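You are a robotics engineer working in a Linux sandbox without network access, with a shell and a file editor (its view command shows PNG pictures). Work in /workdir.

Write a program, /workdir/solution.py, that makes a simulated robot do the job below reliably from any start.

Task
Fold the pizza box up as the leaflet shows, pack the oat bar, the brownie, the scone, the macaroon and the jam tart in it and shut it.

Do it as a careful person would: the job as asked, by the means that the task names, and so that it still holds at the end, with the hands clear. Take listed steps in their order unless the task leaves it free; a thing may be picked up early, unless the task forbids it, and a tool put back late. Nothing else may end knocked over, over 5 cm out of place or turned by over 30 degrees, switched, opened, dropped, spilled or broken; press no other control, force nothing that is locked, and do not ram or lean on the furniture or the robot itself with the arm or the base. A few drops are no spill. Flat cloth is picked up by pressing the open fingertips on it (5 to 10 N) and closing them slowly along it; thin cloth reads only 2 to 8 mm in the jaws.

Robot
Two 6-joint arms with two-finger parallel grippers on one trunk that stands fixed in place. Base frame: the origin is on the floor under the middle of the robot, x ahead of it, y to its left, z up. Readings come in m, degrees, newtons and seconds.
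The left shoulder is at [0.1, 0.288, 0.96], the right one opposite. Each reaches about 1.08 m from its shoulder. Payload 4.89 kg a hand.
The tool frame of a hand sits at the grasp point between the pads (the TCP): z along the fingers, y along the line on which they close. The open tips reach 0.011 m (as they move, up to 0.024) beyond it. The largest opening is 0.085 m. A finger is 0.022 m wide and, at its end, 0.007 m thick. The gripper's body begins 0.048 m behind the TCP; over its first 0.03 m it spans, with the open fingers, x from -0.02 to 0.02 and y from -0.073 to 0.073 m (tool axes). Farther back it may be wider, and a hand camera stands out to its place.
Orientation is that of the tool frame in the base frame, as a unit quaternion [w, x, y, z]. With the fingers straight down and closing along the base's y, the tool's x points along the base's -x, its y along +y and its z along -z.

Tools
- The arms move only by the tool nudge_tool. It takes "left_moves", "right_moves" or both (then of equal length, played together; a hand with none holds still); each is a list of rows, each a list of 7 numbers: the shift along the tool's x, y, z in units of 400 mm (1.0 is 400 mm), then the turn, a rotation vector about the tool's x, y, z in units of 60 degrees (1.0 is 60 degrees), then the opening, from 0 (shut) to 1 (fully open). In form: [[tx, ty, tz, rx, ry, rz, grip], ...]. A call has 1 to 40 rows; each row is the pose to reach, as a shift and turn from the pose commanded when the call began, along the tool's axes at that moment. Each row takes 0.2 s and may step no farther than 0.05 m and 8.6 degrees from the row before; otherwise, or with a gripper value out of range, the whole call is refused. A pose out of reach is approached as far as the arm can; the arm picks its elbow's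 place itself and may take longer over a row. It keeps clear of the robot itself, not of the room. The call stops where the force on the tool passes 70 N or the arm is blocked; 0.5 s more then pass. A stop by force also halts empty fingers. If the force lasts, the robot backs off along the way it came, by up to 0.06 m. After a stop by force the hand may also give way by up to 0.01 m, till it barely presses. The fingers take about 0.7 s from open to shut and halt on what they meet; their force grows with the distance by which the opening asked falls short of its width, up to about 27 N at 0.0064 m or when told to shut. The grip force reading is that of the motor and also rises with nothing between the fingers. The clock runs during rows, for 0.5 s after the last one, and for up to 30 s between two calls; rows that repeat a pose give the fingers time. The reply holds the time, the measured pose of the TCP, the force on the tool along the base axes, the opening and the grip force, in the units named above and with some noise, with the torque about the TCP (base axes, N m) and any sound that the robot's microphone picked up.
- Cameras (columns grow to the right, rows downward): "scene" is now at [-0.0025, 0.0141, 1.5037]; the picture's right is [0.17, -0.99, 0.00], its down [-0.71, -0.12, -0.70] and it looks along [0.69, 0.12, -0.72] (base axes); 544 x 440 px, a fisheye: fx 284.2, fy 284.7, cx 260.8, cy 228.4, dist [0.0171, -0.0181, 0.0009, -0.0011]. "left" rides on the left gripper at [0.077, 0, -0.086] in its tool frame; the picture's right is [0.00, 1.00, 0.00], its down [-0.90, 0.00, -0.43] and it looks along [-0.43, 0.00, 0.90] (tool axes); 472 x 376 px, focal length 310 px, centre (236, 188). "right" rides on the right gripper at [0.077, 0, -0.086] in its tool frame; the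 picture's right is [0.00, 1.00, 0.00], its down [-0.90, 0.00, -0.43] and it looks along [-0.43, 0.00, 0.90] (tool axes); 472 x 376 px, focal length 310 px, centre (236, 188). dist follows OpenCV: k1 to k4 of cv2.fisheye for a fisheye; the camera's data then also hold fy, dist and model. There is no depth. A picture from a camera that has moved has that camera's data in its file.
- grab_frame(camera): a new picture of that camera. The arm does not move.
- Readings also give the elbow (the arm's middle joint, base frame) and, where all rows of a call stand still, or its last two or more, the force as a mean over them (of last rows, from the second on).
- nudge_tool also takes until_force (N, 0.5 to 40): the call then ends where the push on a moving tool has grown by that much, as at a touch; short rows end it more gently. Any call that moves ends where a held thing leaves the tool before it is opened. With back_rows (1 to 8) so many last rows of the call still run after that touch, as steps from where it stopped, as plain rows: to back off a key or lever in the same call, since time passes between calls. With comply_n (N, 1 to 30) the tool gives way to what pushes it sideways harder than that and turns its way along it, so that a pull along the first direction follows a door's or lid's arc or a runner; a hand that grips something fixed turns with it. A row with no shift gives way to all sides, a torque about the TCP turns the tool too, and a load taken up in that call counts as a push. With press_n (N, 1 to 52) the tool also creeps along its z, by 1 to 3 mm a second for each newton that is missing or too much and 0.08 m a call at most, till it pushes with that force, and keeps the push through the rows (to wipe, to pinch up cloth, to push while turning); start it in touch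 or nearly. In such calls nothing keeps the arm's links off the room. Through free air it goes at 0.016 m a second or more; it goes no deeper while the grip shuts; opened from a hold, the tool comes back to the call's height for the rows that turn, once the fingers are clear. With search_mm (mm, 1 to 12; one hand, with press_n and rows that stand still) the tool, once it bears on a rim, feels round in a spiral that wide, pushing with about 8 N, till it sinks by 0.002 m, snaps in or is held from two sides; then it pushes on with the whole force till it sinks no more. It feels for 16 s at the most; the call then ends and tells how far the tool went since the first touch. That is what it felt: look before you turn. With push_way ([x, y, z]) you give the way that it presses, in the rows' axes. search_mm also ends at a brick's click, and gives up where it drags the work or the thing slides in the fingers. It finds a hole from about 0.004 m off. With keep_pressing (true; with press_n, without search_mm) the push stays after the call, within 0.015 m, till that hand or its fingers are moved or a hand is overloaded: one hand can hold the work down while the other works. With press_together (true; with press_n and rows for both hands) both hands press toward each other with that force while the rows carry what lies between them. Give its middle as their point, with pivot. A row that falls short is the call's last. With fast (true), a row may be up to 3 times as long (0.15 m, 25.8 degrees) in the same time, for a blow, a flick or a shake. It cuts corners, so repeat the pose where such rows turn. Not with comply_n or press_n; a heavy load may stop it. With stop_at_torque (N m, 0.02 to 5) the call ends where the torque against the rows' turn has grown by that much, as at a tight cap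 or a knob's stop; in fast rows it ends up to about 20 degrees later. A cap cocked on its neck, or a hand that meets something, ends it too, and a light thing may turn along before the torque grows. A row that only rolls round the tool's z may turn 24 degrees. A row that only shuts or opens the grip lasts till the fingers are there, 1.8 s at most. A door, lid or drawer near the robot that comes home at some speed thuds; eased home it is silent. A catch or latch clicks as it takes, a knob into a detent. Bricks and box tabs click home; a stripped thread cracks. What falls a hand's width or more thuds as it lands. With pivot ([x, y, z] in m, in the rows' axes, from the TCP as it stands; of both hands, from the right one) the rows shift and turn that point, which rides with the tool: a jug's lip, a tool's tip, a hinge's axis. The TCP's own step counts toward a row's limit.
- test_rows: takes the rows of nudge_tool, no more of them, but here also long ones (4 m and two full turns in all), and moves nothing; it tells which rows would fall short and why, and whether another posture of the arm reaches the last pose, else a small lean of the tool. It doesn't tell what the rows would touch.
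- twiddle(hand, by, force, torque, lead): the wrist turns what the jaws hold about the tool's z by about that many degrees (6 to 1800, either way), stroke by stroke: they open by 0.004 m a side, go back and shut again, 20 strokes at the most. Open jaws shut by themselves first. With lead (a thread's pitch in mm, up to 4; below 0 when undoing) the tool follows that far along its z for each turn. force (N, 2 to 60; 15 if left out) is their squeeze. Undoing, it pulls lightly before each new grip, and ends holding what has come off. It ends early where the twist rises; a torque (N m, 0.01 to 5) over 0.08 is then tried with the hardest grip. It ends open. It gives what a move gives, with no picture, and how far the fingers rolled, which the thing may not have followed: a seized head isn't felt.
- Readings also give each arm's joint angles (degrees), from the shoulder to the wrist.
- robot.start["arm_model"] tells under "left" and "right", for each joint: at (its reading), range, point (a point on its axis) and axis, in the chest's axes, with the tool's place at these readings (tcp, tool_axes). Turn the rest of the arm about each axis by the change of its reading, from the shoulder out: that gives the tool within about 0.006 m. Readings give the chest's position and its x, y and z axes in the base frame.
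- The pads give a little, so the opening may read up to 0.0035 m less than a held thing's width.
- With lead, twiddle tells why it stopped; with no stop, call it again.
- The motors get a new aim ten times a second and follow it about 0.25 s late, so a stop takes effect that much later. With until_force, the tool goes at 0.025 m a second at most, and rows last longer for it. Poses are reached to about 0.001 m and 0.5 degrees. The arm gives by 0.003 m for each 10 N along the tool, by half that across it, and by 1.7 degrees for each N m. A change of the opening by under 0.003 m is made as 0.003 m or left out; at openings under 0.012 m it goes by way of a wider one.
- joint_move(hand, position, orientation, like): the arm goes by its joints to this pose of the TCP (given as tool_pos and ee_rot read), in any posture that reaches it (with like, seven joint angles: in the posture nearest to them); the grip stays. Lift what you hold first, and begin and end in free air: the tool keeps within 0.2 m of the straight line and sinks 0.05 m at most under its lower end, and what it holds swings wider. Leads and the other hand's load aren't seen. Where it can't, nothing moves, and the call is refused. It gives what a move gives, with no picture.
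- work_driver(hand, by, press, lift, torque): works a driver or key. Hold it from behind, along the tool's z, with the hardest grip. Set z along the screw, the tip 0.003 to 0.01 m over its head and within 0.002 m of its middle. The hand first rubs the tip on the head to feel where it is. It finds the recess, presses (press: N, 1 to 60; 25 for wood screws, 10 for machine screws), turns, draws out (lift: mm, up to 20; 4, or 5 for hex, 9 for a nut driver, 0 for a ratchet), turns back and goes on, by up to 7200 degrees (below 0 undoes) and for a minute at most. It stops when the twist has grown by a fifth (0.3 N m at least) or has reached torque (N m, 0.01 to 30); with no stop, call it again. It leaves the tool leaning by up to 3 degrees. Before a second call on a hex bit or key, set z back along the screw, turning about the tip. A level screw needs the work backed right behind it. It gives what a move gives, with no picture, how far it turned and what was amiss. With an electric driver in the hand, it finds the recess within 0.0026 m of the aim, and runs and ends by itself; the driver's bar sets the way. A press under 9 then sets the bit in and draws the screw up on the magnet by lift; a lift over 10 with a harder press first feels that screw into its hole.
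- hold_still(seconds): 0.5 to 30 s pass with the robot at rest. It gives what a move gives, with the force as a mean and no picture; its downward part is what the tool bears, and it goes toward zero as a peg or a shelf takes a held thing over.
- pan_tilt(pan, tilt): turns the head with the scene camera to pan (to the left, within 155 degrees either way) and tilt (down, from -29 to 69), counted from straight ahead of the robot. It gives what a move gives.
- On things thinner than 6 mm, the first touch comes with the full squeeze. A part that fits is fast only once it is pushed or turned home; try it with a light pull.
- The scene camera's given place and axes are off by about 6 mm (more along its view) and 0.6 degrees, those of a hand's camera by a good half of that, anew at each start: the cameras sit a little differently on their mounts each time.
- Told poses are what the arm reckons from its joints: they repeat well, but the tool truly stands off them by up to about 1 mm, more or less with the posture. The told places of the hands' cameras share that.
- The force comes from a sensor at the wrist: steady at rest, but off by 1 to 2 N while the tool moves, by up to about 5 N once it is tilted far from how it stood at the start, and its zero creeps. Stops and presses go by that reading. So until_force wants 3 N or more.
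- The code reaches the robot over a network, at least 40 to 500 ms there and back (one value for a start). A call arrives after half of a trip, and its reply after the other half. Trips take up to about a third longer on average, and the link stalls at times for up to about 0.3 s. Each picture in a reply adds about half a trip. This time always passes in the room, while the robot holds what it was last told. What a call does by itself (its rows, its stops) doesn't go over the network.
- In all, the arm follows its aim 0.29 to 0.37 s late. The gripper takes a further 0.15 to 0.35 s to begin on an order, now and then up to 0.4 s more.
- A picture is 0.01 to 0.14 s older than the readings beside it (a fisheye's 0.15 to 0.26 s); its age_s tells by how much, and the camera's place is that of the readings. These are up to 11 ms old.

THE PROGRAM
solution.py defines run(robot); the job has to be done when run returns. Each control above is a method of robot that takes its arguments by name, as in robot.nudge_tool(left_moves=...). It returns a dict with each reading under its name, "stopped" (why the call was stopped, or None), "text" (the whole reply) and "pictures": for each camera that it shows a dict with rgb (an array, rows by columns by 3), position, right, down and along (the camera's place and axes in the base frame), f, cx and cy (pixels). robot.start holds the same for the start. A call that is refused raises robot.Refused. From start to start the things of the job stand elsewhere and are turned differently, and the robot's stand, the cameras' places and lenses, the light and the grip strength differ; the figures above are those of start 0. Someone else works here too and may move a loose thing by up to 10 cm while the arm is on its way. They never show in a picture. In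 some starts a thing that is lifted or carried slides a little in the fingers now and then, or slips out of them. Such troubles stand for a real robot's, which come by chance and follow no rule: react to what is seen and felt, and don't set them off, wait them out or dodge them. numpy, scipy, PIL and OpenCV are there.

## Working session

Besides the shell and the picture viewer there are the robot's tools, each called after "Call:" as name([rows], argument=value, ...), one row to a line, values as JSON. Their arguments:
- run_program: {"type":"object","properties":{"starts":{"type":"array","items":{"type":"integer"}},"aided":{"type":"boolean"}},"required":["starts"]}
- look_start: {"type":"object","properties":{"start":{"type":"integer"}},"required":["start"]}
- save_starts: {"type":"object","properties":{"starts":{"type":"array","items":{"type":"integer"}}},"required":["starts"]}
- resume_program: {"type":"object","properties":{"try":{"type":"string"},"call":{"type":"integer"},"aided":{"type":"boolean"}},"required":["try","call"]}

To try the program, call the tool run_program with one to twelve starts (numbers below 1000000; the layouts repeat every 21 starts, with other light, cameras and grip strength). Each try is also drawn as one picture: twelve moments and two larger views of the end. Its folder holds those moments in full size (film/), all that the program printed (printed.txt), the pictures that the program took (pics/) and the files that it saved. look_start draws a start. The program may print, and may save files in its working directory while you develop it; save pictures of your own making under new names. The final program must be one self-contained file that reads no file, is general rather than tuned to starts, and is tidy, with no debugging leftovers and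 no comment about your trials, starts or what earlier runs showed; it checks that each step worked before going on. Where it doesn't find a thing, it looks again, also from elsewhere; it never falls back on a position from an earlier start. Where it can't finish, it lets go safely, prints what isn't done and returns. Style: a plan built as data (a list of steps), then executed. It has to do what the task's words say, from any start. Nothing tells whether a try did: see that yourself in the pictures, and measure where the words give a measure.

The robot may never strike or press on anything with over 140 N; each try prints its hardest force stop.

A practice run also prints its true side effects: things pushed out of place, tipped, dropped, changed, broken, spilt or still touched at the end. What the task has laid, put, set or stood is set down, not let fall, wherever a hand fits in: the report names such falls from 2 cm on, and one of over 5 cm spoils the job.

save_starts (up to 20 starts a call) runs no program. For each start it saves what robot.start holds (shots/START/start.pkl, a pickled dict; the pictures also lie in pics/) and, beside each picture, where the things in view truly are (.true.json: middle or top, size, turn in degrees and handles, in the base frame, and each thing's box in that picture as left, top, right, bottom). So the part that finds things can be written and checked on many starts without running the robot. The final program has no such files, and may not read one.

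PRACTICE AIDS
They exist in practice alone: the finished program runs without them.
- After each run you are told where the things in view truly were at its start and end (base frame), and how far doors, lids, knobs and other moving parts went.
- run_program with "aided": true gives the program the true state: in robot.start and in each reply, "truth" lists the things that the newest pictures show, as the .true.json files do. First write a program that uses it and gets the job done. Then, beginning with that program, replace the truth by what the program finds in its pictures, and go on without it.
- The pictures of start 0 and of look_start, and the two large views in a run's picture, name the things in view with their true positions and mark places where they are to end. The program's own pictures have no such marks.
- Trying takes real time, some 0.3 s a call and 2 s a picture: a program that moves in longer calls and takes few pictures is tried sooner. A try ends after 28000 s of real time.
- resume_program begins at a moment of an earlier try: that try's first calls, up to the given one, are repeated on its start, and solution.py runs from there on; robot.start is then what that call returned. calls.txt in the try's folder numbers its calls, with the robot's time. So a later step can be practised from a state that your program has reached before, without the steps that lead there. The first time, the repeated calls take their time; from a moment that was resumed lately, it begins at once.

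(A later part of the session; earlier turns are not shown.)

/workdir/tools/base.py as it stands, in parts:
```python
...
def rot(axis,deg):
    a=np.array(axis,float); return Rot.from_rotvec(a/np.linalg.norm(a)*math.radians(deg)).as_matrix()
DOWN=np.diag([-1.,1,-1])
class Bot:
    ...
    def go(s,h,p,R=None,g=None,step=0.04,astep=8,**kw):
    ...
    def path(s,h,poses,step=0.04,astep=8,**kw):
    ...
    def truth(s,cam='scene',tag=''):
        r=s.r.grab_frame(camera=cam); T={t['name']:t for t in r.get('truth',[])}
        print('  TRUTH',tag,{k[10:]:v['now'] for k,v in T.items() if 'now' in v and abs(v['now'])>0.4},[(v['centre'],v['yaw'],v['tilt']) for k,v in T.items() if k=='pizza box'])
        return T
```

View /workdir/view/c.png

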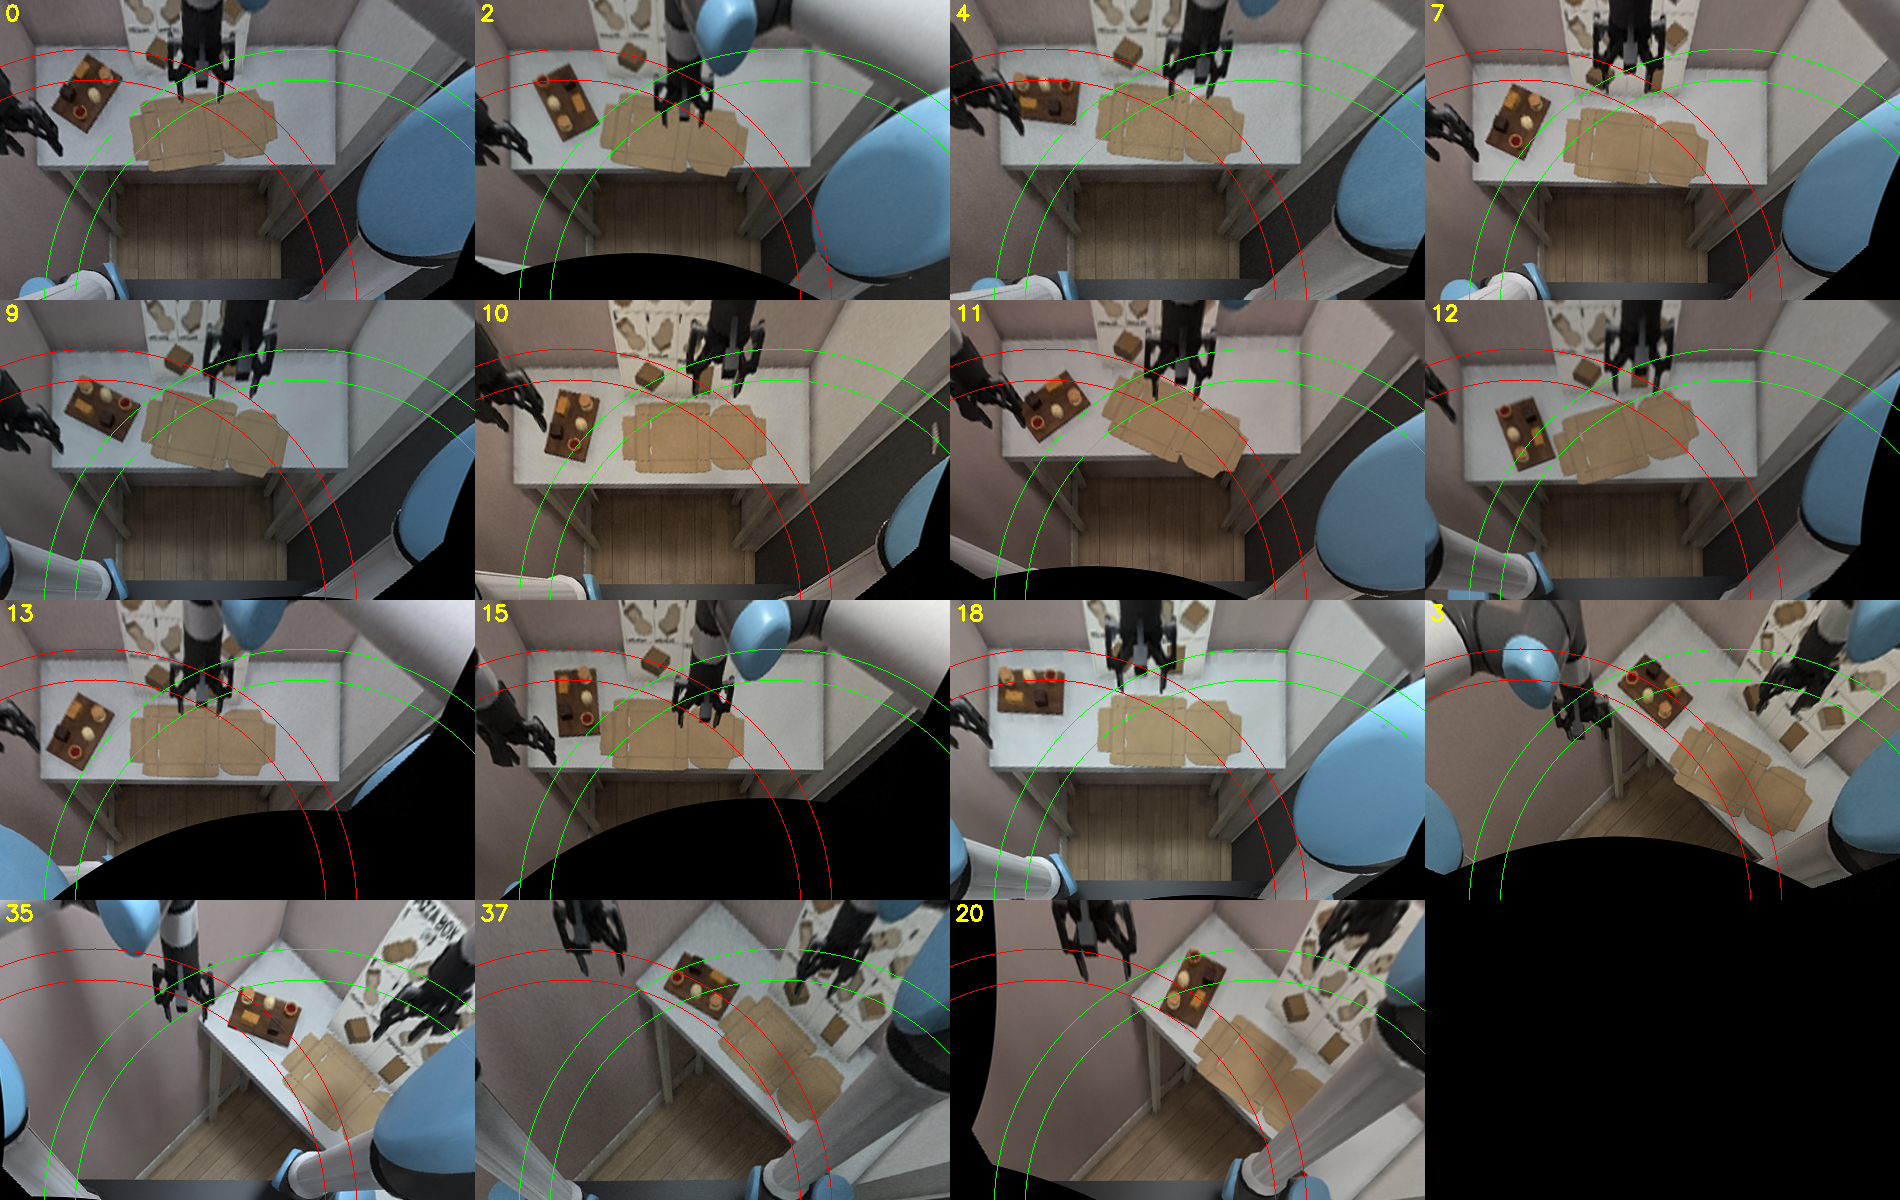

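```bash
cd /workdir; cat tools/base.py > solution.py; cat >> solution.py <<'E'
def run(robot):
    b=Bot(robot); b.grip={'left':0.7,'right':0}
    C=np.array([0.771,0.004,0.74]); L=0.049
    Y=rot([0,0,1],90)@DOWN
    s=1 if (Y@[0,1,0])[0]>0 else -1
    R=rot([0,1,0],-35)@Y; g=0; tip=np.array([0,s*0.007,0.024])
    off=R@tip
    H=C+[-0.0915,-0.01,0.0015]
    def at(a,r=0.038):
        a=math.radians(a); return H+[-r*math.cos(a)-0.0015*math.sin(a),0,r*math.sin(a)-0.0015*math.cos(a)]-off
    def f():
        r=robot.hold_still(seconds=0.5); return r['right_force']
    b.go('right',at(25)+[-0.04,0,0.03],R)
    b.go('right',at(25)+[-0.02,0,0.0],R); print('zero',f())
    def cyc(a,wait,n=1):
        for k in range(n):
            b.path('right',[(at(x),) for x in np.arange(35,a+1,10)]+[(at(a),)],step=0.01); print('F',f())
            if wait:
                robot.hold_still(seconds=wait); print('F after wait',f())
            if k==n-1: b.truth(tag='held')
            b.path('right',[(at(x),) for x in np.arange(a,34,-10)]+[(at(35)+[-0.012,0,0],)],step=0.01)
        b.truth(tag='released')
    cyc(95,0); cyc(95,0,5); cyc(95,30)
    for a in (55,65,75,85,95):
        b.go('right',at(a),step=0.01); print(a,f()); b.truth()
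    b.path('right',[(at(x),) for x in np.arange(95,34,-10)]+[(at(35)+[-0.012,0,0],)],step=0.01)
    b.go('right',at(35)+[-0.012,0,0.05])
    off=Y@[0,0,0.024]
    b.go('right',H+[-0.012,0,0.06]-off,Y)
    b.go('right',H+[-0.012,0,0.03]-off,Y)
    for x,z in ((-0.028,0.022),(-0.035,0.012),(-0.037,0.003)):
        b.go('right',H+[x,0,z]-off,Y,step=0.005); print(f()); b.truth(tag='unfold')
    b.go('right',H+[-0.02,0,0.06]-off,Y); b.truth(tag='released')
E
```

```text
(no output)
```

Call:
resume_program(try="013_start10", call=42, aided=true)

```text
start 10: the program ran to its end; ended at 176 s after 62 calls; force stops 0; side effects: bake box is still touched; picture: runs/015_start10/film.png
truly, at the start (base frame, m): pizza box middle [0.763, 0.003, 0.741], turned -180.0 degrees; oat bar middle [0.866, 0.435, 0.76], turned -18.0 degrees; pizza box inside top [0.763, 0.001, 0.743], turned -180.0 degrees; brownie middle [0.769, 0.458, 0.762], turned -98.0 degrees; scone middle [0.883, 0.345, 0.763], turned -84.0 degrees; macaroon middle [0.797, 0.363, 0.763], turned 166.0 degrees; jam tart middle [0.712, 0.386, 0.76], turned 166.0 degrees; pizza box right back ear middle [0.648, -0.119, 0.741], turned to 0.0 degrees (shut 90.0, open 0.0); pizza box right side middle [0.647, 0.002, 0.741], turned to 0.0 degrees (shut 90.0, open 0.0); pizza box right lid wing middle [0.658, -0.24, 0.741], turned to 0.0 degrees (shut 90.0, open 0.0); pizza box back wall middle [0.764, -0.119, 0.741], turned to -0.0 degrees (shut 90.0, open 0.0); pizza box right front ear middle [0.646, 0.124, 0.741], turned to -0.0 degrees (shut 90.0, open 0.0); pizza box lid middle [0.765, -0.236, 0.741], turned to 0.0 degrees (shut 90.0, open 0.0); pizza box front wall middle [0.763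, 0.124, 0.741], turned to -0.0 degrees (shut 90.0, open 0.0); serving board middle [0.807, 0.406, 0.745], turned -104.0 degrees
truly, at the end (base frame, m): pizza box middle [0.771, 0.004, 0.741], turned -178.0 degrees; pizza box inside top [0.771, 0.002, 0.743], turned -178.0 degrees; pizza box right side middle [0.656, 0.0, 0.75], turned to 20.0 degrees (shut 90.0, open 0.0); pizza box front wall middle [0.768, 0.125, 0.742], turned to 0.0 degrees (shut 90.0, open 0.0); pizza box left side middle [0.888, 0.007, 0.742], turned to 0.1 degrees (shut 90.0, open 0.0); pizza box wall top middle [0.767, 0.154, 0.742], turned to -0.0 degrees (shut 90.0, open 0.0); pizza box right back ear middle [0.66, -0.121, 0.75], turned to 0.1 degrees (shut 90.0, open 0.0); pizza box right front ear middle [0.653, 0.123, 0.75], turned to 0.0 degrees (shut 90.0, open 0.0); pizza box inner wall middle [0.766, 0.182, 0.742], turned to -0.0 degrees (shut 90.0, open 0.0); pizza box back wall middle [0.775, -0.118, 0.741], turned to 0.1 degrees (shut 90.0, open 0.0); pizza box left back ear middle [0.891, -0.114, 0.742], turned to 0.1 degrees (shut 90.0, open 0.0); leaflet middle [0.983, -0.011, 0.888], turned -92.0 degrees; pizza box right lid wing middle [0.672, -0.241, 0.742], turned to -0.0 degrees (shut 90.0, open 0.0); pizza box lid middle [0.778, -0.234, 0.742], turned to -0.1 degrees (shut 90.0, open 0.0); pizza box left lid wing middle [0.885, -0.235, 0.742], turned to 0.0 degrees (shut 90.0, open 0.0); pizza box lid flap middle [0.782, -0.346, 0.742], turned to 0.0 degrees (shut 90.0, open 0.0)
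truly, parts that move: pizza box right back ear turns from 90 (shut) to 0 (open) degrees: 0 at the start, 0 to 0.1 on the way, 0.1 at the end; pizza box right side turns from 90 (shut) to 0 (open) degrees: 0 at the start, 0 to 92.6 on the way, 20 at the end; pizza box right lid wing turns from 90 (shut) to 0 (open) degrees: 0 at the start, 0 to 0 on the way, -0 at the end; pizza box back wall turns from 90 (shut) to 0 (open) degrees: -0 at the start, -0 to 0.1 on the way, 0.1 at the end; pizza box right front ear turns from 90 (shut) to 0 (open) degrees: -0 at the start, -0 to 0.1 on the way, 0 at the end; pizza box lid turns from 90 (shut) to 0 (open) degrees: 0 at the start, -0.1 to 0 on the way, -0.1 at the end; pizza box front wall turns from 90 (shut) to 0 (open) degrees: -0 at the start, -0 to -0 on the way, 0 at the end; pizza box left side turns from 90 (shut) to 0 (open) degrees: 0.1 at the start, 0.1 to 0.1 on the way, 0.1 at the end
zero [-1.1, -0.9, 1.2]
F [-5.5, -1.6, 9.9]
  TRUTH held {'right side': 90.4} [([0.771, 0.004, 0.741], -178.0, 0)]
  TRUTH released {'right side': 37.4} [([0.771, 0.004, 0.741], -178.0, 0)]
F [-4.7, -1.9, 0.2]
F [-4.4, -1.5, 0.5]
F [-4.6, -1.1, -0.4]
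F [-4.6, -1.0, 0.1]
F [-4.7, -0.3, 0.1]
  TRUTH held {'right side': 91.6} [([0.771, 0.004, 0.741], -178.0, 0)]
  TRUTH released {'right side': 53.2} [([0.771, 0.004, 0.741], -178.0, 0)]
F [-4.5, -0.9, -0.2]
F after wait [-4.6, -1.0, 0.1]
  TRUTH held {'right side': 92.6} [([0.771, 0.004, 0.741], -178.0, 0)]
  TRUTH released {'right side': 53.8} [([0.771, 0.004, 0.741], -178.0, 0)]
55 [-2.9, 0.1, 0.0]
  TRUTH  {'right side': 61.3} [([0.771, 0.004, 0.741], -178.0, 0)]
65 [-2.8, -1.2, -0.4]
  TRUTH  {'right side': 68.7} [([0.771, 0.004, 0.741], -178.0, 0)]
75 [-3.2, 0.4, -1.3]
  TRUTH  {'right side': 76.2} [([0.771, 0.004, 0.741], -178.0, 0)]
85 [-3.6, -0.1, -0.9]
  TRUTH  {'right side': 84.2} [([0.771, 0.004, 0.741], -178.0, 0)]
95 [-4.5, -0.9, -0.4]
  TRUTH  {'right side': 92.0} [([0.771, 0.004, 0.741], -178.0, 0)]
[1.7, -0.2, 0.6]
  TRUTH unfold {'right side': 33.6} [([0.771, 0.004, 0.741], -178.0, 0)]
[0.8, -0.2, 1.0]
  TRUTH unfold {'right side': 16.4} [([0.771, 0.004, 0.741], -178.0, 0)]
[-1.0, 0.0, 2.0]
  TRUTH unfold {'right side': 3.7} [([0.771, 0.004, 0.741], -178.0, 0)]
  TRUTH released {'right side': 20.0} [([0.771, 0.004, 0.741], -178.0, 0)]
```

```bash
cd /workdir; ls; ls tools runs view; cat tools/base.py; cat tools/cam.py; cat tools/mont.py
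```

```text
pics
runs
shots
solution.py
start0
tools
view
runs:
002_start1
004_start10
005_start18
006_start10
007_start10
008_start10
009_start10
010_start10
011_start10
012_start10
013_start10
014_start10
015_start10

tools:
base.py
cam.py
mont.py
sum.py

view:
a.png
b.png
c.png
import numpy as np, math, json, pickle
from scipy.spatial.transform import Rotation as Rot, Slerp
def q2R(q): return Rot.from_quat([q[1],q[2],q[3],q[0]]).as_matrix()
def R2q(R):
    q=Rot.from_matrix(R).as_quat(); return [float(q[3]),float(q[0]),float(q[1]),float(q[2])]
def rot(axis,deg):
    a=np.array(axis,float); return Rot.from_rotvec(a/np.linalg.norm(a)*math.radians(deg)).as_matrix()
DOWN=np.diag([-1.,1,-1])
class Bot:
    def __init__(s,robot):
        s.r=robot; s.last=robot.start; s.cmd={}; s.grip={}
        for h in('left','right'):
            s.sync(h); s.grip[h]=min(1,s.last[h+'_gripper_width']/0.085)
    def sync(s,h): s.cmd[h]=(np.array(s.last[h+'_tool_pos']),q2R(s.last[h+'_ee_rot']))
    def go(s,h,p,R=None,g=None,step=0.04,astep=8,**kw):
        p0,R0=s.cmd[h]; R=R0 if R is None else R; p=np.array(p,float); g=s.grip[h] if g is None else g
        rv=Rot.from_matrix(R0.T@R).as_rotvec()
        n=max(1,math.ceil(np.linalg.norm(p-p0)/step),math.ceil(np.degrees(np.linalg.norm(rv))/astep))
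        rows=[list(R0.T@(p-p0)*k/n/0.4)+list(np.degrees(rv)*k/n/60)+[g] for k in range(1,n+1)]
        s.last=s.r.nudge_tool(**{h+'_moves':[[float(v) for v in r] for r in rows]},**kw)
        s.cmd[h]=(p,R); s.grip[h]=g
        if s.last['stopped']: s.sync(h)
        return s.last
    def path(s,h,poses,step=0.04,astep=8,**kw):
        p0,R0=s.cmd[h]; rows=[]; pp,RR=p0,R0; gg=s.grip[h]
        for q in poses:
            p=np.array(q[0],float); R=RR if len(q)<2 or q[1] is None else q[1]; g=q[2] if len(q)>2 else gg
            rv=Rot.from_matrix(RR.T@R).as_rotvec()
            n=max(1,math.ceil(np.linalg.norm(p-pp)/step),math.ceil(np.degrees(np.linalg.norm(rv))/astep))
            for k in range(1,n+1):
                pk=pp+(p-pp)*k/n; Rk=RR@Rot.from_rotvec(rv*k/n).as_matrix()
                rows.append([float(v) for v in list(R0.T@(pk-p0)/0.4)+list(np.degrees(Rot.from_matrix(R0.T@Rk).as_rotvec())/60)+[g]])
            pp,RR,gg=p,R,g
        s.last=s.r.nudge_tool(**{h+'_moves':rows},**kw)
        s.cmd[h]=(pp,RR); s.grip[h]=gg
        if s.last['stopped']: s.sync(h)
        return s.last
    def say(s,tag=''):
        r=s.last
        ex=[l for l in r['text'].split('\n') if not l.startswith(('t:','left_','right_','chest','head','left joints','right joints'))]
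        print(tag,'t',r['t'],'L',r['left_tool_pos'],r['left_force'],'R',r['right_tool_pos'],r['right_force'],[e[:70] for e in ex] or '')
    def truth(s,cam='scene',tag=''):
        r=s.r.grab_frame(camera=cam); T={t['name']:t for t in r.get('truth',[])}
        print('  TRUTH',tag,{k[10:]:v['now'] for k,v in T.items() if 'now' in v and abs(v['now'])>0.4},[(v['centre'],v['yaw'],v['tilt']) for k,v in T.items() if k=='pizza box'])
        return T
import numpy as np, cv2, json, pickle
from PIL import Image
def project(c,P):
    P=np.asarray(P,float); d=P-np.asarray(c['position'])
    x=d@np.asarray(c['right']);y=d@np.asarray(c['down']);z=d@np.asarray(c['along'])
    if c.get('model')=='fisheye':
        r=np.hypot(x,y)+1e-12; th=np.arctan2(r,z); k=c['dist']; t2=th*th
        td=th*(1+t2*(k[0]+t2*(k[1]+t2*(k[2]+t2*k[3]))))
        return np.stack([c['cx']+c['f']*td*x/r,c['cy']+c['fy']*td*y/r],-1)
    z=np.maximum(z,1e-6)
    return np.stack([c['cx']+c['f']*x/z,c['cy']+c['f']*y/z],-1)
def load(p):
    p=p[:-4] if p.endswith('.png') else p
    c=json.load(open(p+'.json')); c['rgb']=np.array(Image.open(p+'.png').convert('RGB')); return c
def ortho(c,x0,x1,y0,y1,res,z=0.74):
    xs=np.arange(x1,x0,-res);ys=np.arange(y1,y0,-res)
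    X,Y=np.meshgrid(xs,ys,indexing='ij'); uv=project(c,np.stack([X,Y,np.full_like(X,z)],-1)).astype(np.float32)
    return cv2.remap(c['rgb'],uv[...,0],uv[...,1],cv2.INTER_CUBIC)
def truth(i):
    T={}
    for c in ['scene','left','right']:
        for t in json.load(open(f'/workdir/shots/{i}/pics/000_{c}.true.json'))['things']: T[t['name']]=t
    return T
import sys
from PIL import Image, ImageDraw
def mont(files,out,cols=3,scale=1.0,flip=False):
    ims=[]
    for f in files:
        im=Image.open(f).convert('RGB')
        if flip and 'scene' not in f and 'film' not in f: im=im.rotate(180)
        im=im.resize((int(im.width*scale),int(im.height*scale)),Image.LANCZOS)
        ImageDraw.Draw(im).text((3,3),f.split('/')[-1][:-4],fill=(255,255,0))
        ims.append(im)
    w=max(i.width for i in ims);h=max(i.height for i in ims)
    W=Image.new('RGB',(w*cols,h*((len(ims)+cols-1)//cols)))
    for k,im in enumerate(ims): W.paste(im,(w*(k%cols),h*(k//cols)))
    W.save(out)
if __name__=='__main__':
    mont(sys.argv[5:],sys.argv[1],int(sys.argv[2]),float(sys.argv[3]),sys.argv[4]=='1')
```

```bash
cd /workdir; cat solution.py | tail -80; cat shots/10/pics/000_scene.true.json | head -c 6000
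```

```text
import numpy as np, math, json, pickle
from scipy.spatial.transform import Rotation as Rot, Slerp
def q2R(q): return Rot.from_quat([q[1],q[2],q[3],q[0]]).as_matrix()
def R2q(R):
    q=Rot.from_matrix(R).as_quat(); return [float(q[3]),float(q[0]),float(q[1]),float(q[2])]
def rot(axis,deg):
    a=np.array(axis,float); return Rot.from_rotvec(a/np.linalg.norm(a)*math.radians(deg)).as_matrix()
DOWN=np.diag([-1.,1,-1])
class Bot:
    def __init__(s,robot):
        s.r=robot; s.last=robot.start; s.cmd={}; s.grip={}
        for h in('left','right'):
            s.sync(h); s.grip[h]=min(1,s.last[h+'_gripper_width']/0.085)
    def sync(s,h): s.cmd[h]=(np.array(s.last[h+'_tool_pos']),q2R(s.last[h+'_ee_rot']))
    def go(s,h,p,R=None,g=None,step=0.04,astep=8,**kw):
        p0,R0=s.cmd[h]; R=R0 if R is None else R; p=np.array(p,float); g=s.grip[h] if g is None else g
        rv=Rot.from_matrix(R0.T@R).as_rotvec()
        n=max(1,math.ceil(np.linalg.norm(p-p0)/step),math.ceil(np.degrees(np.linalg.norm(rv))/astep))
        rows=[list(R0.T@(p-p0)*k/n/0.4)+list(np.degrees(rv)*k/n/60)+[g] for k in range(1,n+1)]
        s.last=s.r.nudge_tool(**{h+'_moves':[[float(v) for v in r] for r in rows]},**kw)
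        s.cmd[h]=(p,R); s.grip[h]=g
        if s.last['stopped']: s.sync(h)
        return s.last
    def path(s,h,poses,step=0.04,astep=8,**kw):
        p0,R0=s.cmd[h]; rows=[]; pp,RR=p0,R0; gg=s.grip[h]
        for q in poses:
            p=np.array(q[0],float); R=RR if len(q)<2 or q[1] is None else q[1]; g=q[2] if len(q)>2 else gg
            rv=Rot.from_matrix(RR.T@R).as_rotvec()
            n=max(1,math.ceil(np.linalg.norm(p-pp)/step),math.ceil(np.degrees(np.linalg.norm(rv))/astep))
            for k in range(1,n+1):
                pk=pp+(p-pp)*k/n; Rk=RR@Rot.from_rotvec(rv*k/n).as_matrix()
                rows.append([float(v) for v in list(R0.T@(pk-p0)/0.4)+list(np.degrees(Rot.from_matrix(R0.T@Rk).as_rotvec())/60)+[g]])
            pp,RR,gg=p,R,g
        s.last=s.r.nudge_tool(**{h+'_moves':rows},**kw)
        s.cmd[h]=(pp,RR); s.grip[h]=gg
        if s.last['stopped']: s.sync(h)
        return s.last
    def say(s,tag=''):
        r=s.last
        ex=[l for l in r['text'].split('\n') if not l.startswith(('t:','left_','right_','chest','head','left joints','right joints'))]
        print(tag,'t',r['t'],'L',r['left_tool_pos'],r['left_force'],'R',r['right_tool_pos'],r['right_force'],[e[:70] for e in ex] or '')
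    def truth(s,cam='scene',tag=''):
        r=s.r.grab_frame(camera=cam); T={t['name']:t for t in r.get('truth',[])}
        print('  TRUTH',tag,{k[10:]:v['now'] for k,v in T.items() if 'now' in v and abs(v['now'])>0.4},[(v['centre'],v['yaw'],v['tilt']) for k,v in T.items() if k=='pizza box'])
        return T
def run(robot):
    b=Bot(robot); b.grip={'left':0.7,'right':0}
    C=np.array([0.771,0.004,0.74]); L=0.049
    Y=rot([0,0,1],90)@DOWN
    s=1 if (Y@[0,1,0])[0]>0 else -1
    R=rot([0,1,0],-35)@Y; g=0; tip=np.array([0,s*0.007,0.024])
    off=R@tip
    H=C+[-0.0915,-0.01,0.0015]
    def at(a,r=0.038):
        a=math.radians(a); return H+[-r*math.cos(a)-0.0015*math.sin(a),0,r*math.sin(a)-0.0015*math.cos(a)]-off
    def f():
        r=robot.hold_still(seconds=0.5); return r['right_force']
    b.go('right',at(25)+[-0.04,0,0.03],R)
    b.go('right',at(25)+[-0.02,0,0.0],R); print('zero',f())
    def cyc(a,wait,n=1):
        for k in range(n):
            b.path('right',[(at(x),) for x in np.arange(35,a+1,10)]+[(at(a),)],step=0.01); print('F',f())
            if wait:
                robot.hold_still(seconds=wait); print('F after wait',f())
            if k==n-1: b.truth(tag='held')
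            b.path('right',[(at(x),) for x in np.arange(a,34,-10)]+[(at(35)+[-0.012,0,0],)],step=0.01)
        b.truth(tag='released')
    cyc(95,0); cyc(95,0,5); cyc(95,30)
    for a in (55,65,75,85,95):
        b.go('right',at(a),step=0.01); print(a,f()); b.truth()
    b.path('right',[(at(x),) for x in np.arange(95,34,-10)]+[(at(35)+[-0.012,0,0],)],step=0.01)
    b.go('right',at(35)+[-0.012,0,0.05])
    off=Y@[0,0,0.024]
    b.go('right',H+[-0.012,0,0.06]-off,Y)
    b.go('right',H+[-0.012,0,0.03]-off,Y)
    for x,z in ((-0.028,0.022),(-0.035,0.012),(-0.037,0.003)):
        b.go('right',H+[x,0,z]-off,Y,step=0.005); print(f()); b.truth(tag='unfold')
    b.go('right',H+[-0.02,0,0.06]-off,Y); b.truth(tag='released')
{"time_s": 0.0, "things": [{"name": "pizza box", "centre": [0.763, 0.003, 0.741], "size": [0.183, 0.193, 0.003], "yaw": -180.0, "tilt": 0, "foot_top_z": [0.74, 0.743], "box": [289, 222, 344, 266]}, {"name": "oat bar", "centre": [0.866, 0.435, 0.76], "size": [0.066, 0.036, 0.02], "yaw": -18.0, "tilt": 0, "foot_top_z": [0.75, 0.77], "box": [212, 196, 229, 209]}, {"name": "pizza box inside", "top": [0.763, 0.001, 0.743], "size": [0.156, 0.156], "yaw": -180.0}, {"name": "brownie", "centre": [0.769, 0.458, 0.762], "size": [0.046, 0.046, 0.024], "yaw": -98.0, "tilt": 0, "foot_top_z": [0.75, 0.774], "box": [198, 209, 213, 222]}, {"name": "scone", "centre": [0.883, 0.345, 0.763], "size": [0.05, 0.051, 0.025], "yaw": -84.0, "tilt": 0, "foot_top_z": [0.75, 0.775], "box": [235, 199, 248, 209]}, {"name": "macaroon", "centre": [0.797, 0.363, 0.763], "size": [0.044, 0.044, 0.026], "yaw": 166.0, "tilt": 0, "foot_top_z": [0.75, 0.776], "box": [225, 211, 236, 221]}, {"name": "jam tart", "centre": [0.712, 0.386, 0.76], "size": [0.049, 0.049, 0.02], "yaw": 166.0, "tilt": 0, "foot_top_z":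 [0.75, 0.769], "box": [211, 223, 223, 235]}, {"name": "pizza box right back ear", "centre": [0.648, -0.119, 0.741], "handles": [[0.652, -0.141, 0.741]], "moves": "turns", "axis": [-1.0, -0.01, 0.0], "pivot": [0.647, -0.091, 0.741], "now": 0.0, "shut_open": [90.0, 0.0], "box": [340, 265, 357, 278]}, {"name": "pizza box right side", "centre": [0.647, 0.002, 0.741], "moves": "turns", "axis": [-0.01, 1.0, 0.0], "pivot": [0.672, 0.002, 0.741], "now": 0.0, "shut_open": [90.0, 0.0], "box": [287, 254, 341, 277]}, {"name": "pizza box right lid wing", "centre": [0.658, -0.24, 0.741], "handles": [[0.644, -0.251, 0.741]], "moves": "turns", "axis": [-0.01, 1.0, 0.0], "pivot": [0.678, -0.236, 0.741], "now": 0.0, "shut_open": [90.0, 0.0], "box": [356, 265, 401, 285]}, {"name": "pizza box back wall", "centre": [0.764, -0.119, 0.741], "moves": "turns", "axis": [-1.0, -0.01, 0.0], "pivot": [0.764, -0.094, 0.741], "now": -0.0, "shut_open": [90.0, 0.0], "box": [342, 230, 357, 268]}, {"name": "pizza box right front ear", "centre": [0.646, 0.124, 0.741], "handles": [[0.65, 0.147, 0.741]], "moves": "turns", "axis": [1.0, 0.01, 0.0], "pivot": [0.646, 0.095, 0.741], "now": -0.0, "shut_open": [90.0, 0.0], "box": [271, 252, 289, 265]}, {"name": "pizza box lid", "centre": [0.765, -0.236, 0.741], "moves": "turns", "axis": [-1.0, -0.01, 0.0], "pivot": [0.764, -0.144, 0.741], "now": 0.0, "shut_open": [90.0, 0.0], "box": [355, 233, 404, 278]}, {"name": "pizza box front wall", "centre": [0.763, 0.124, 0.741], "moves": "turns", "axis": [1.0, 0.01, 0.0], "pivot": [0.763, 0.099, 0.741], "now": -0.0, "shut_open": [90.0, 0.0], "box": [275, 219, 297, 256]}, {"name": "serving board", "centre": [0.807, 0.406, 0.745], "size": [0.165, 0.26, 0.01], "yaw": -104.0, "tilt": 0, "foot_top_z": [0.74, 0.75], "box": [187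, 192, 254, 243]}]}
```

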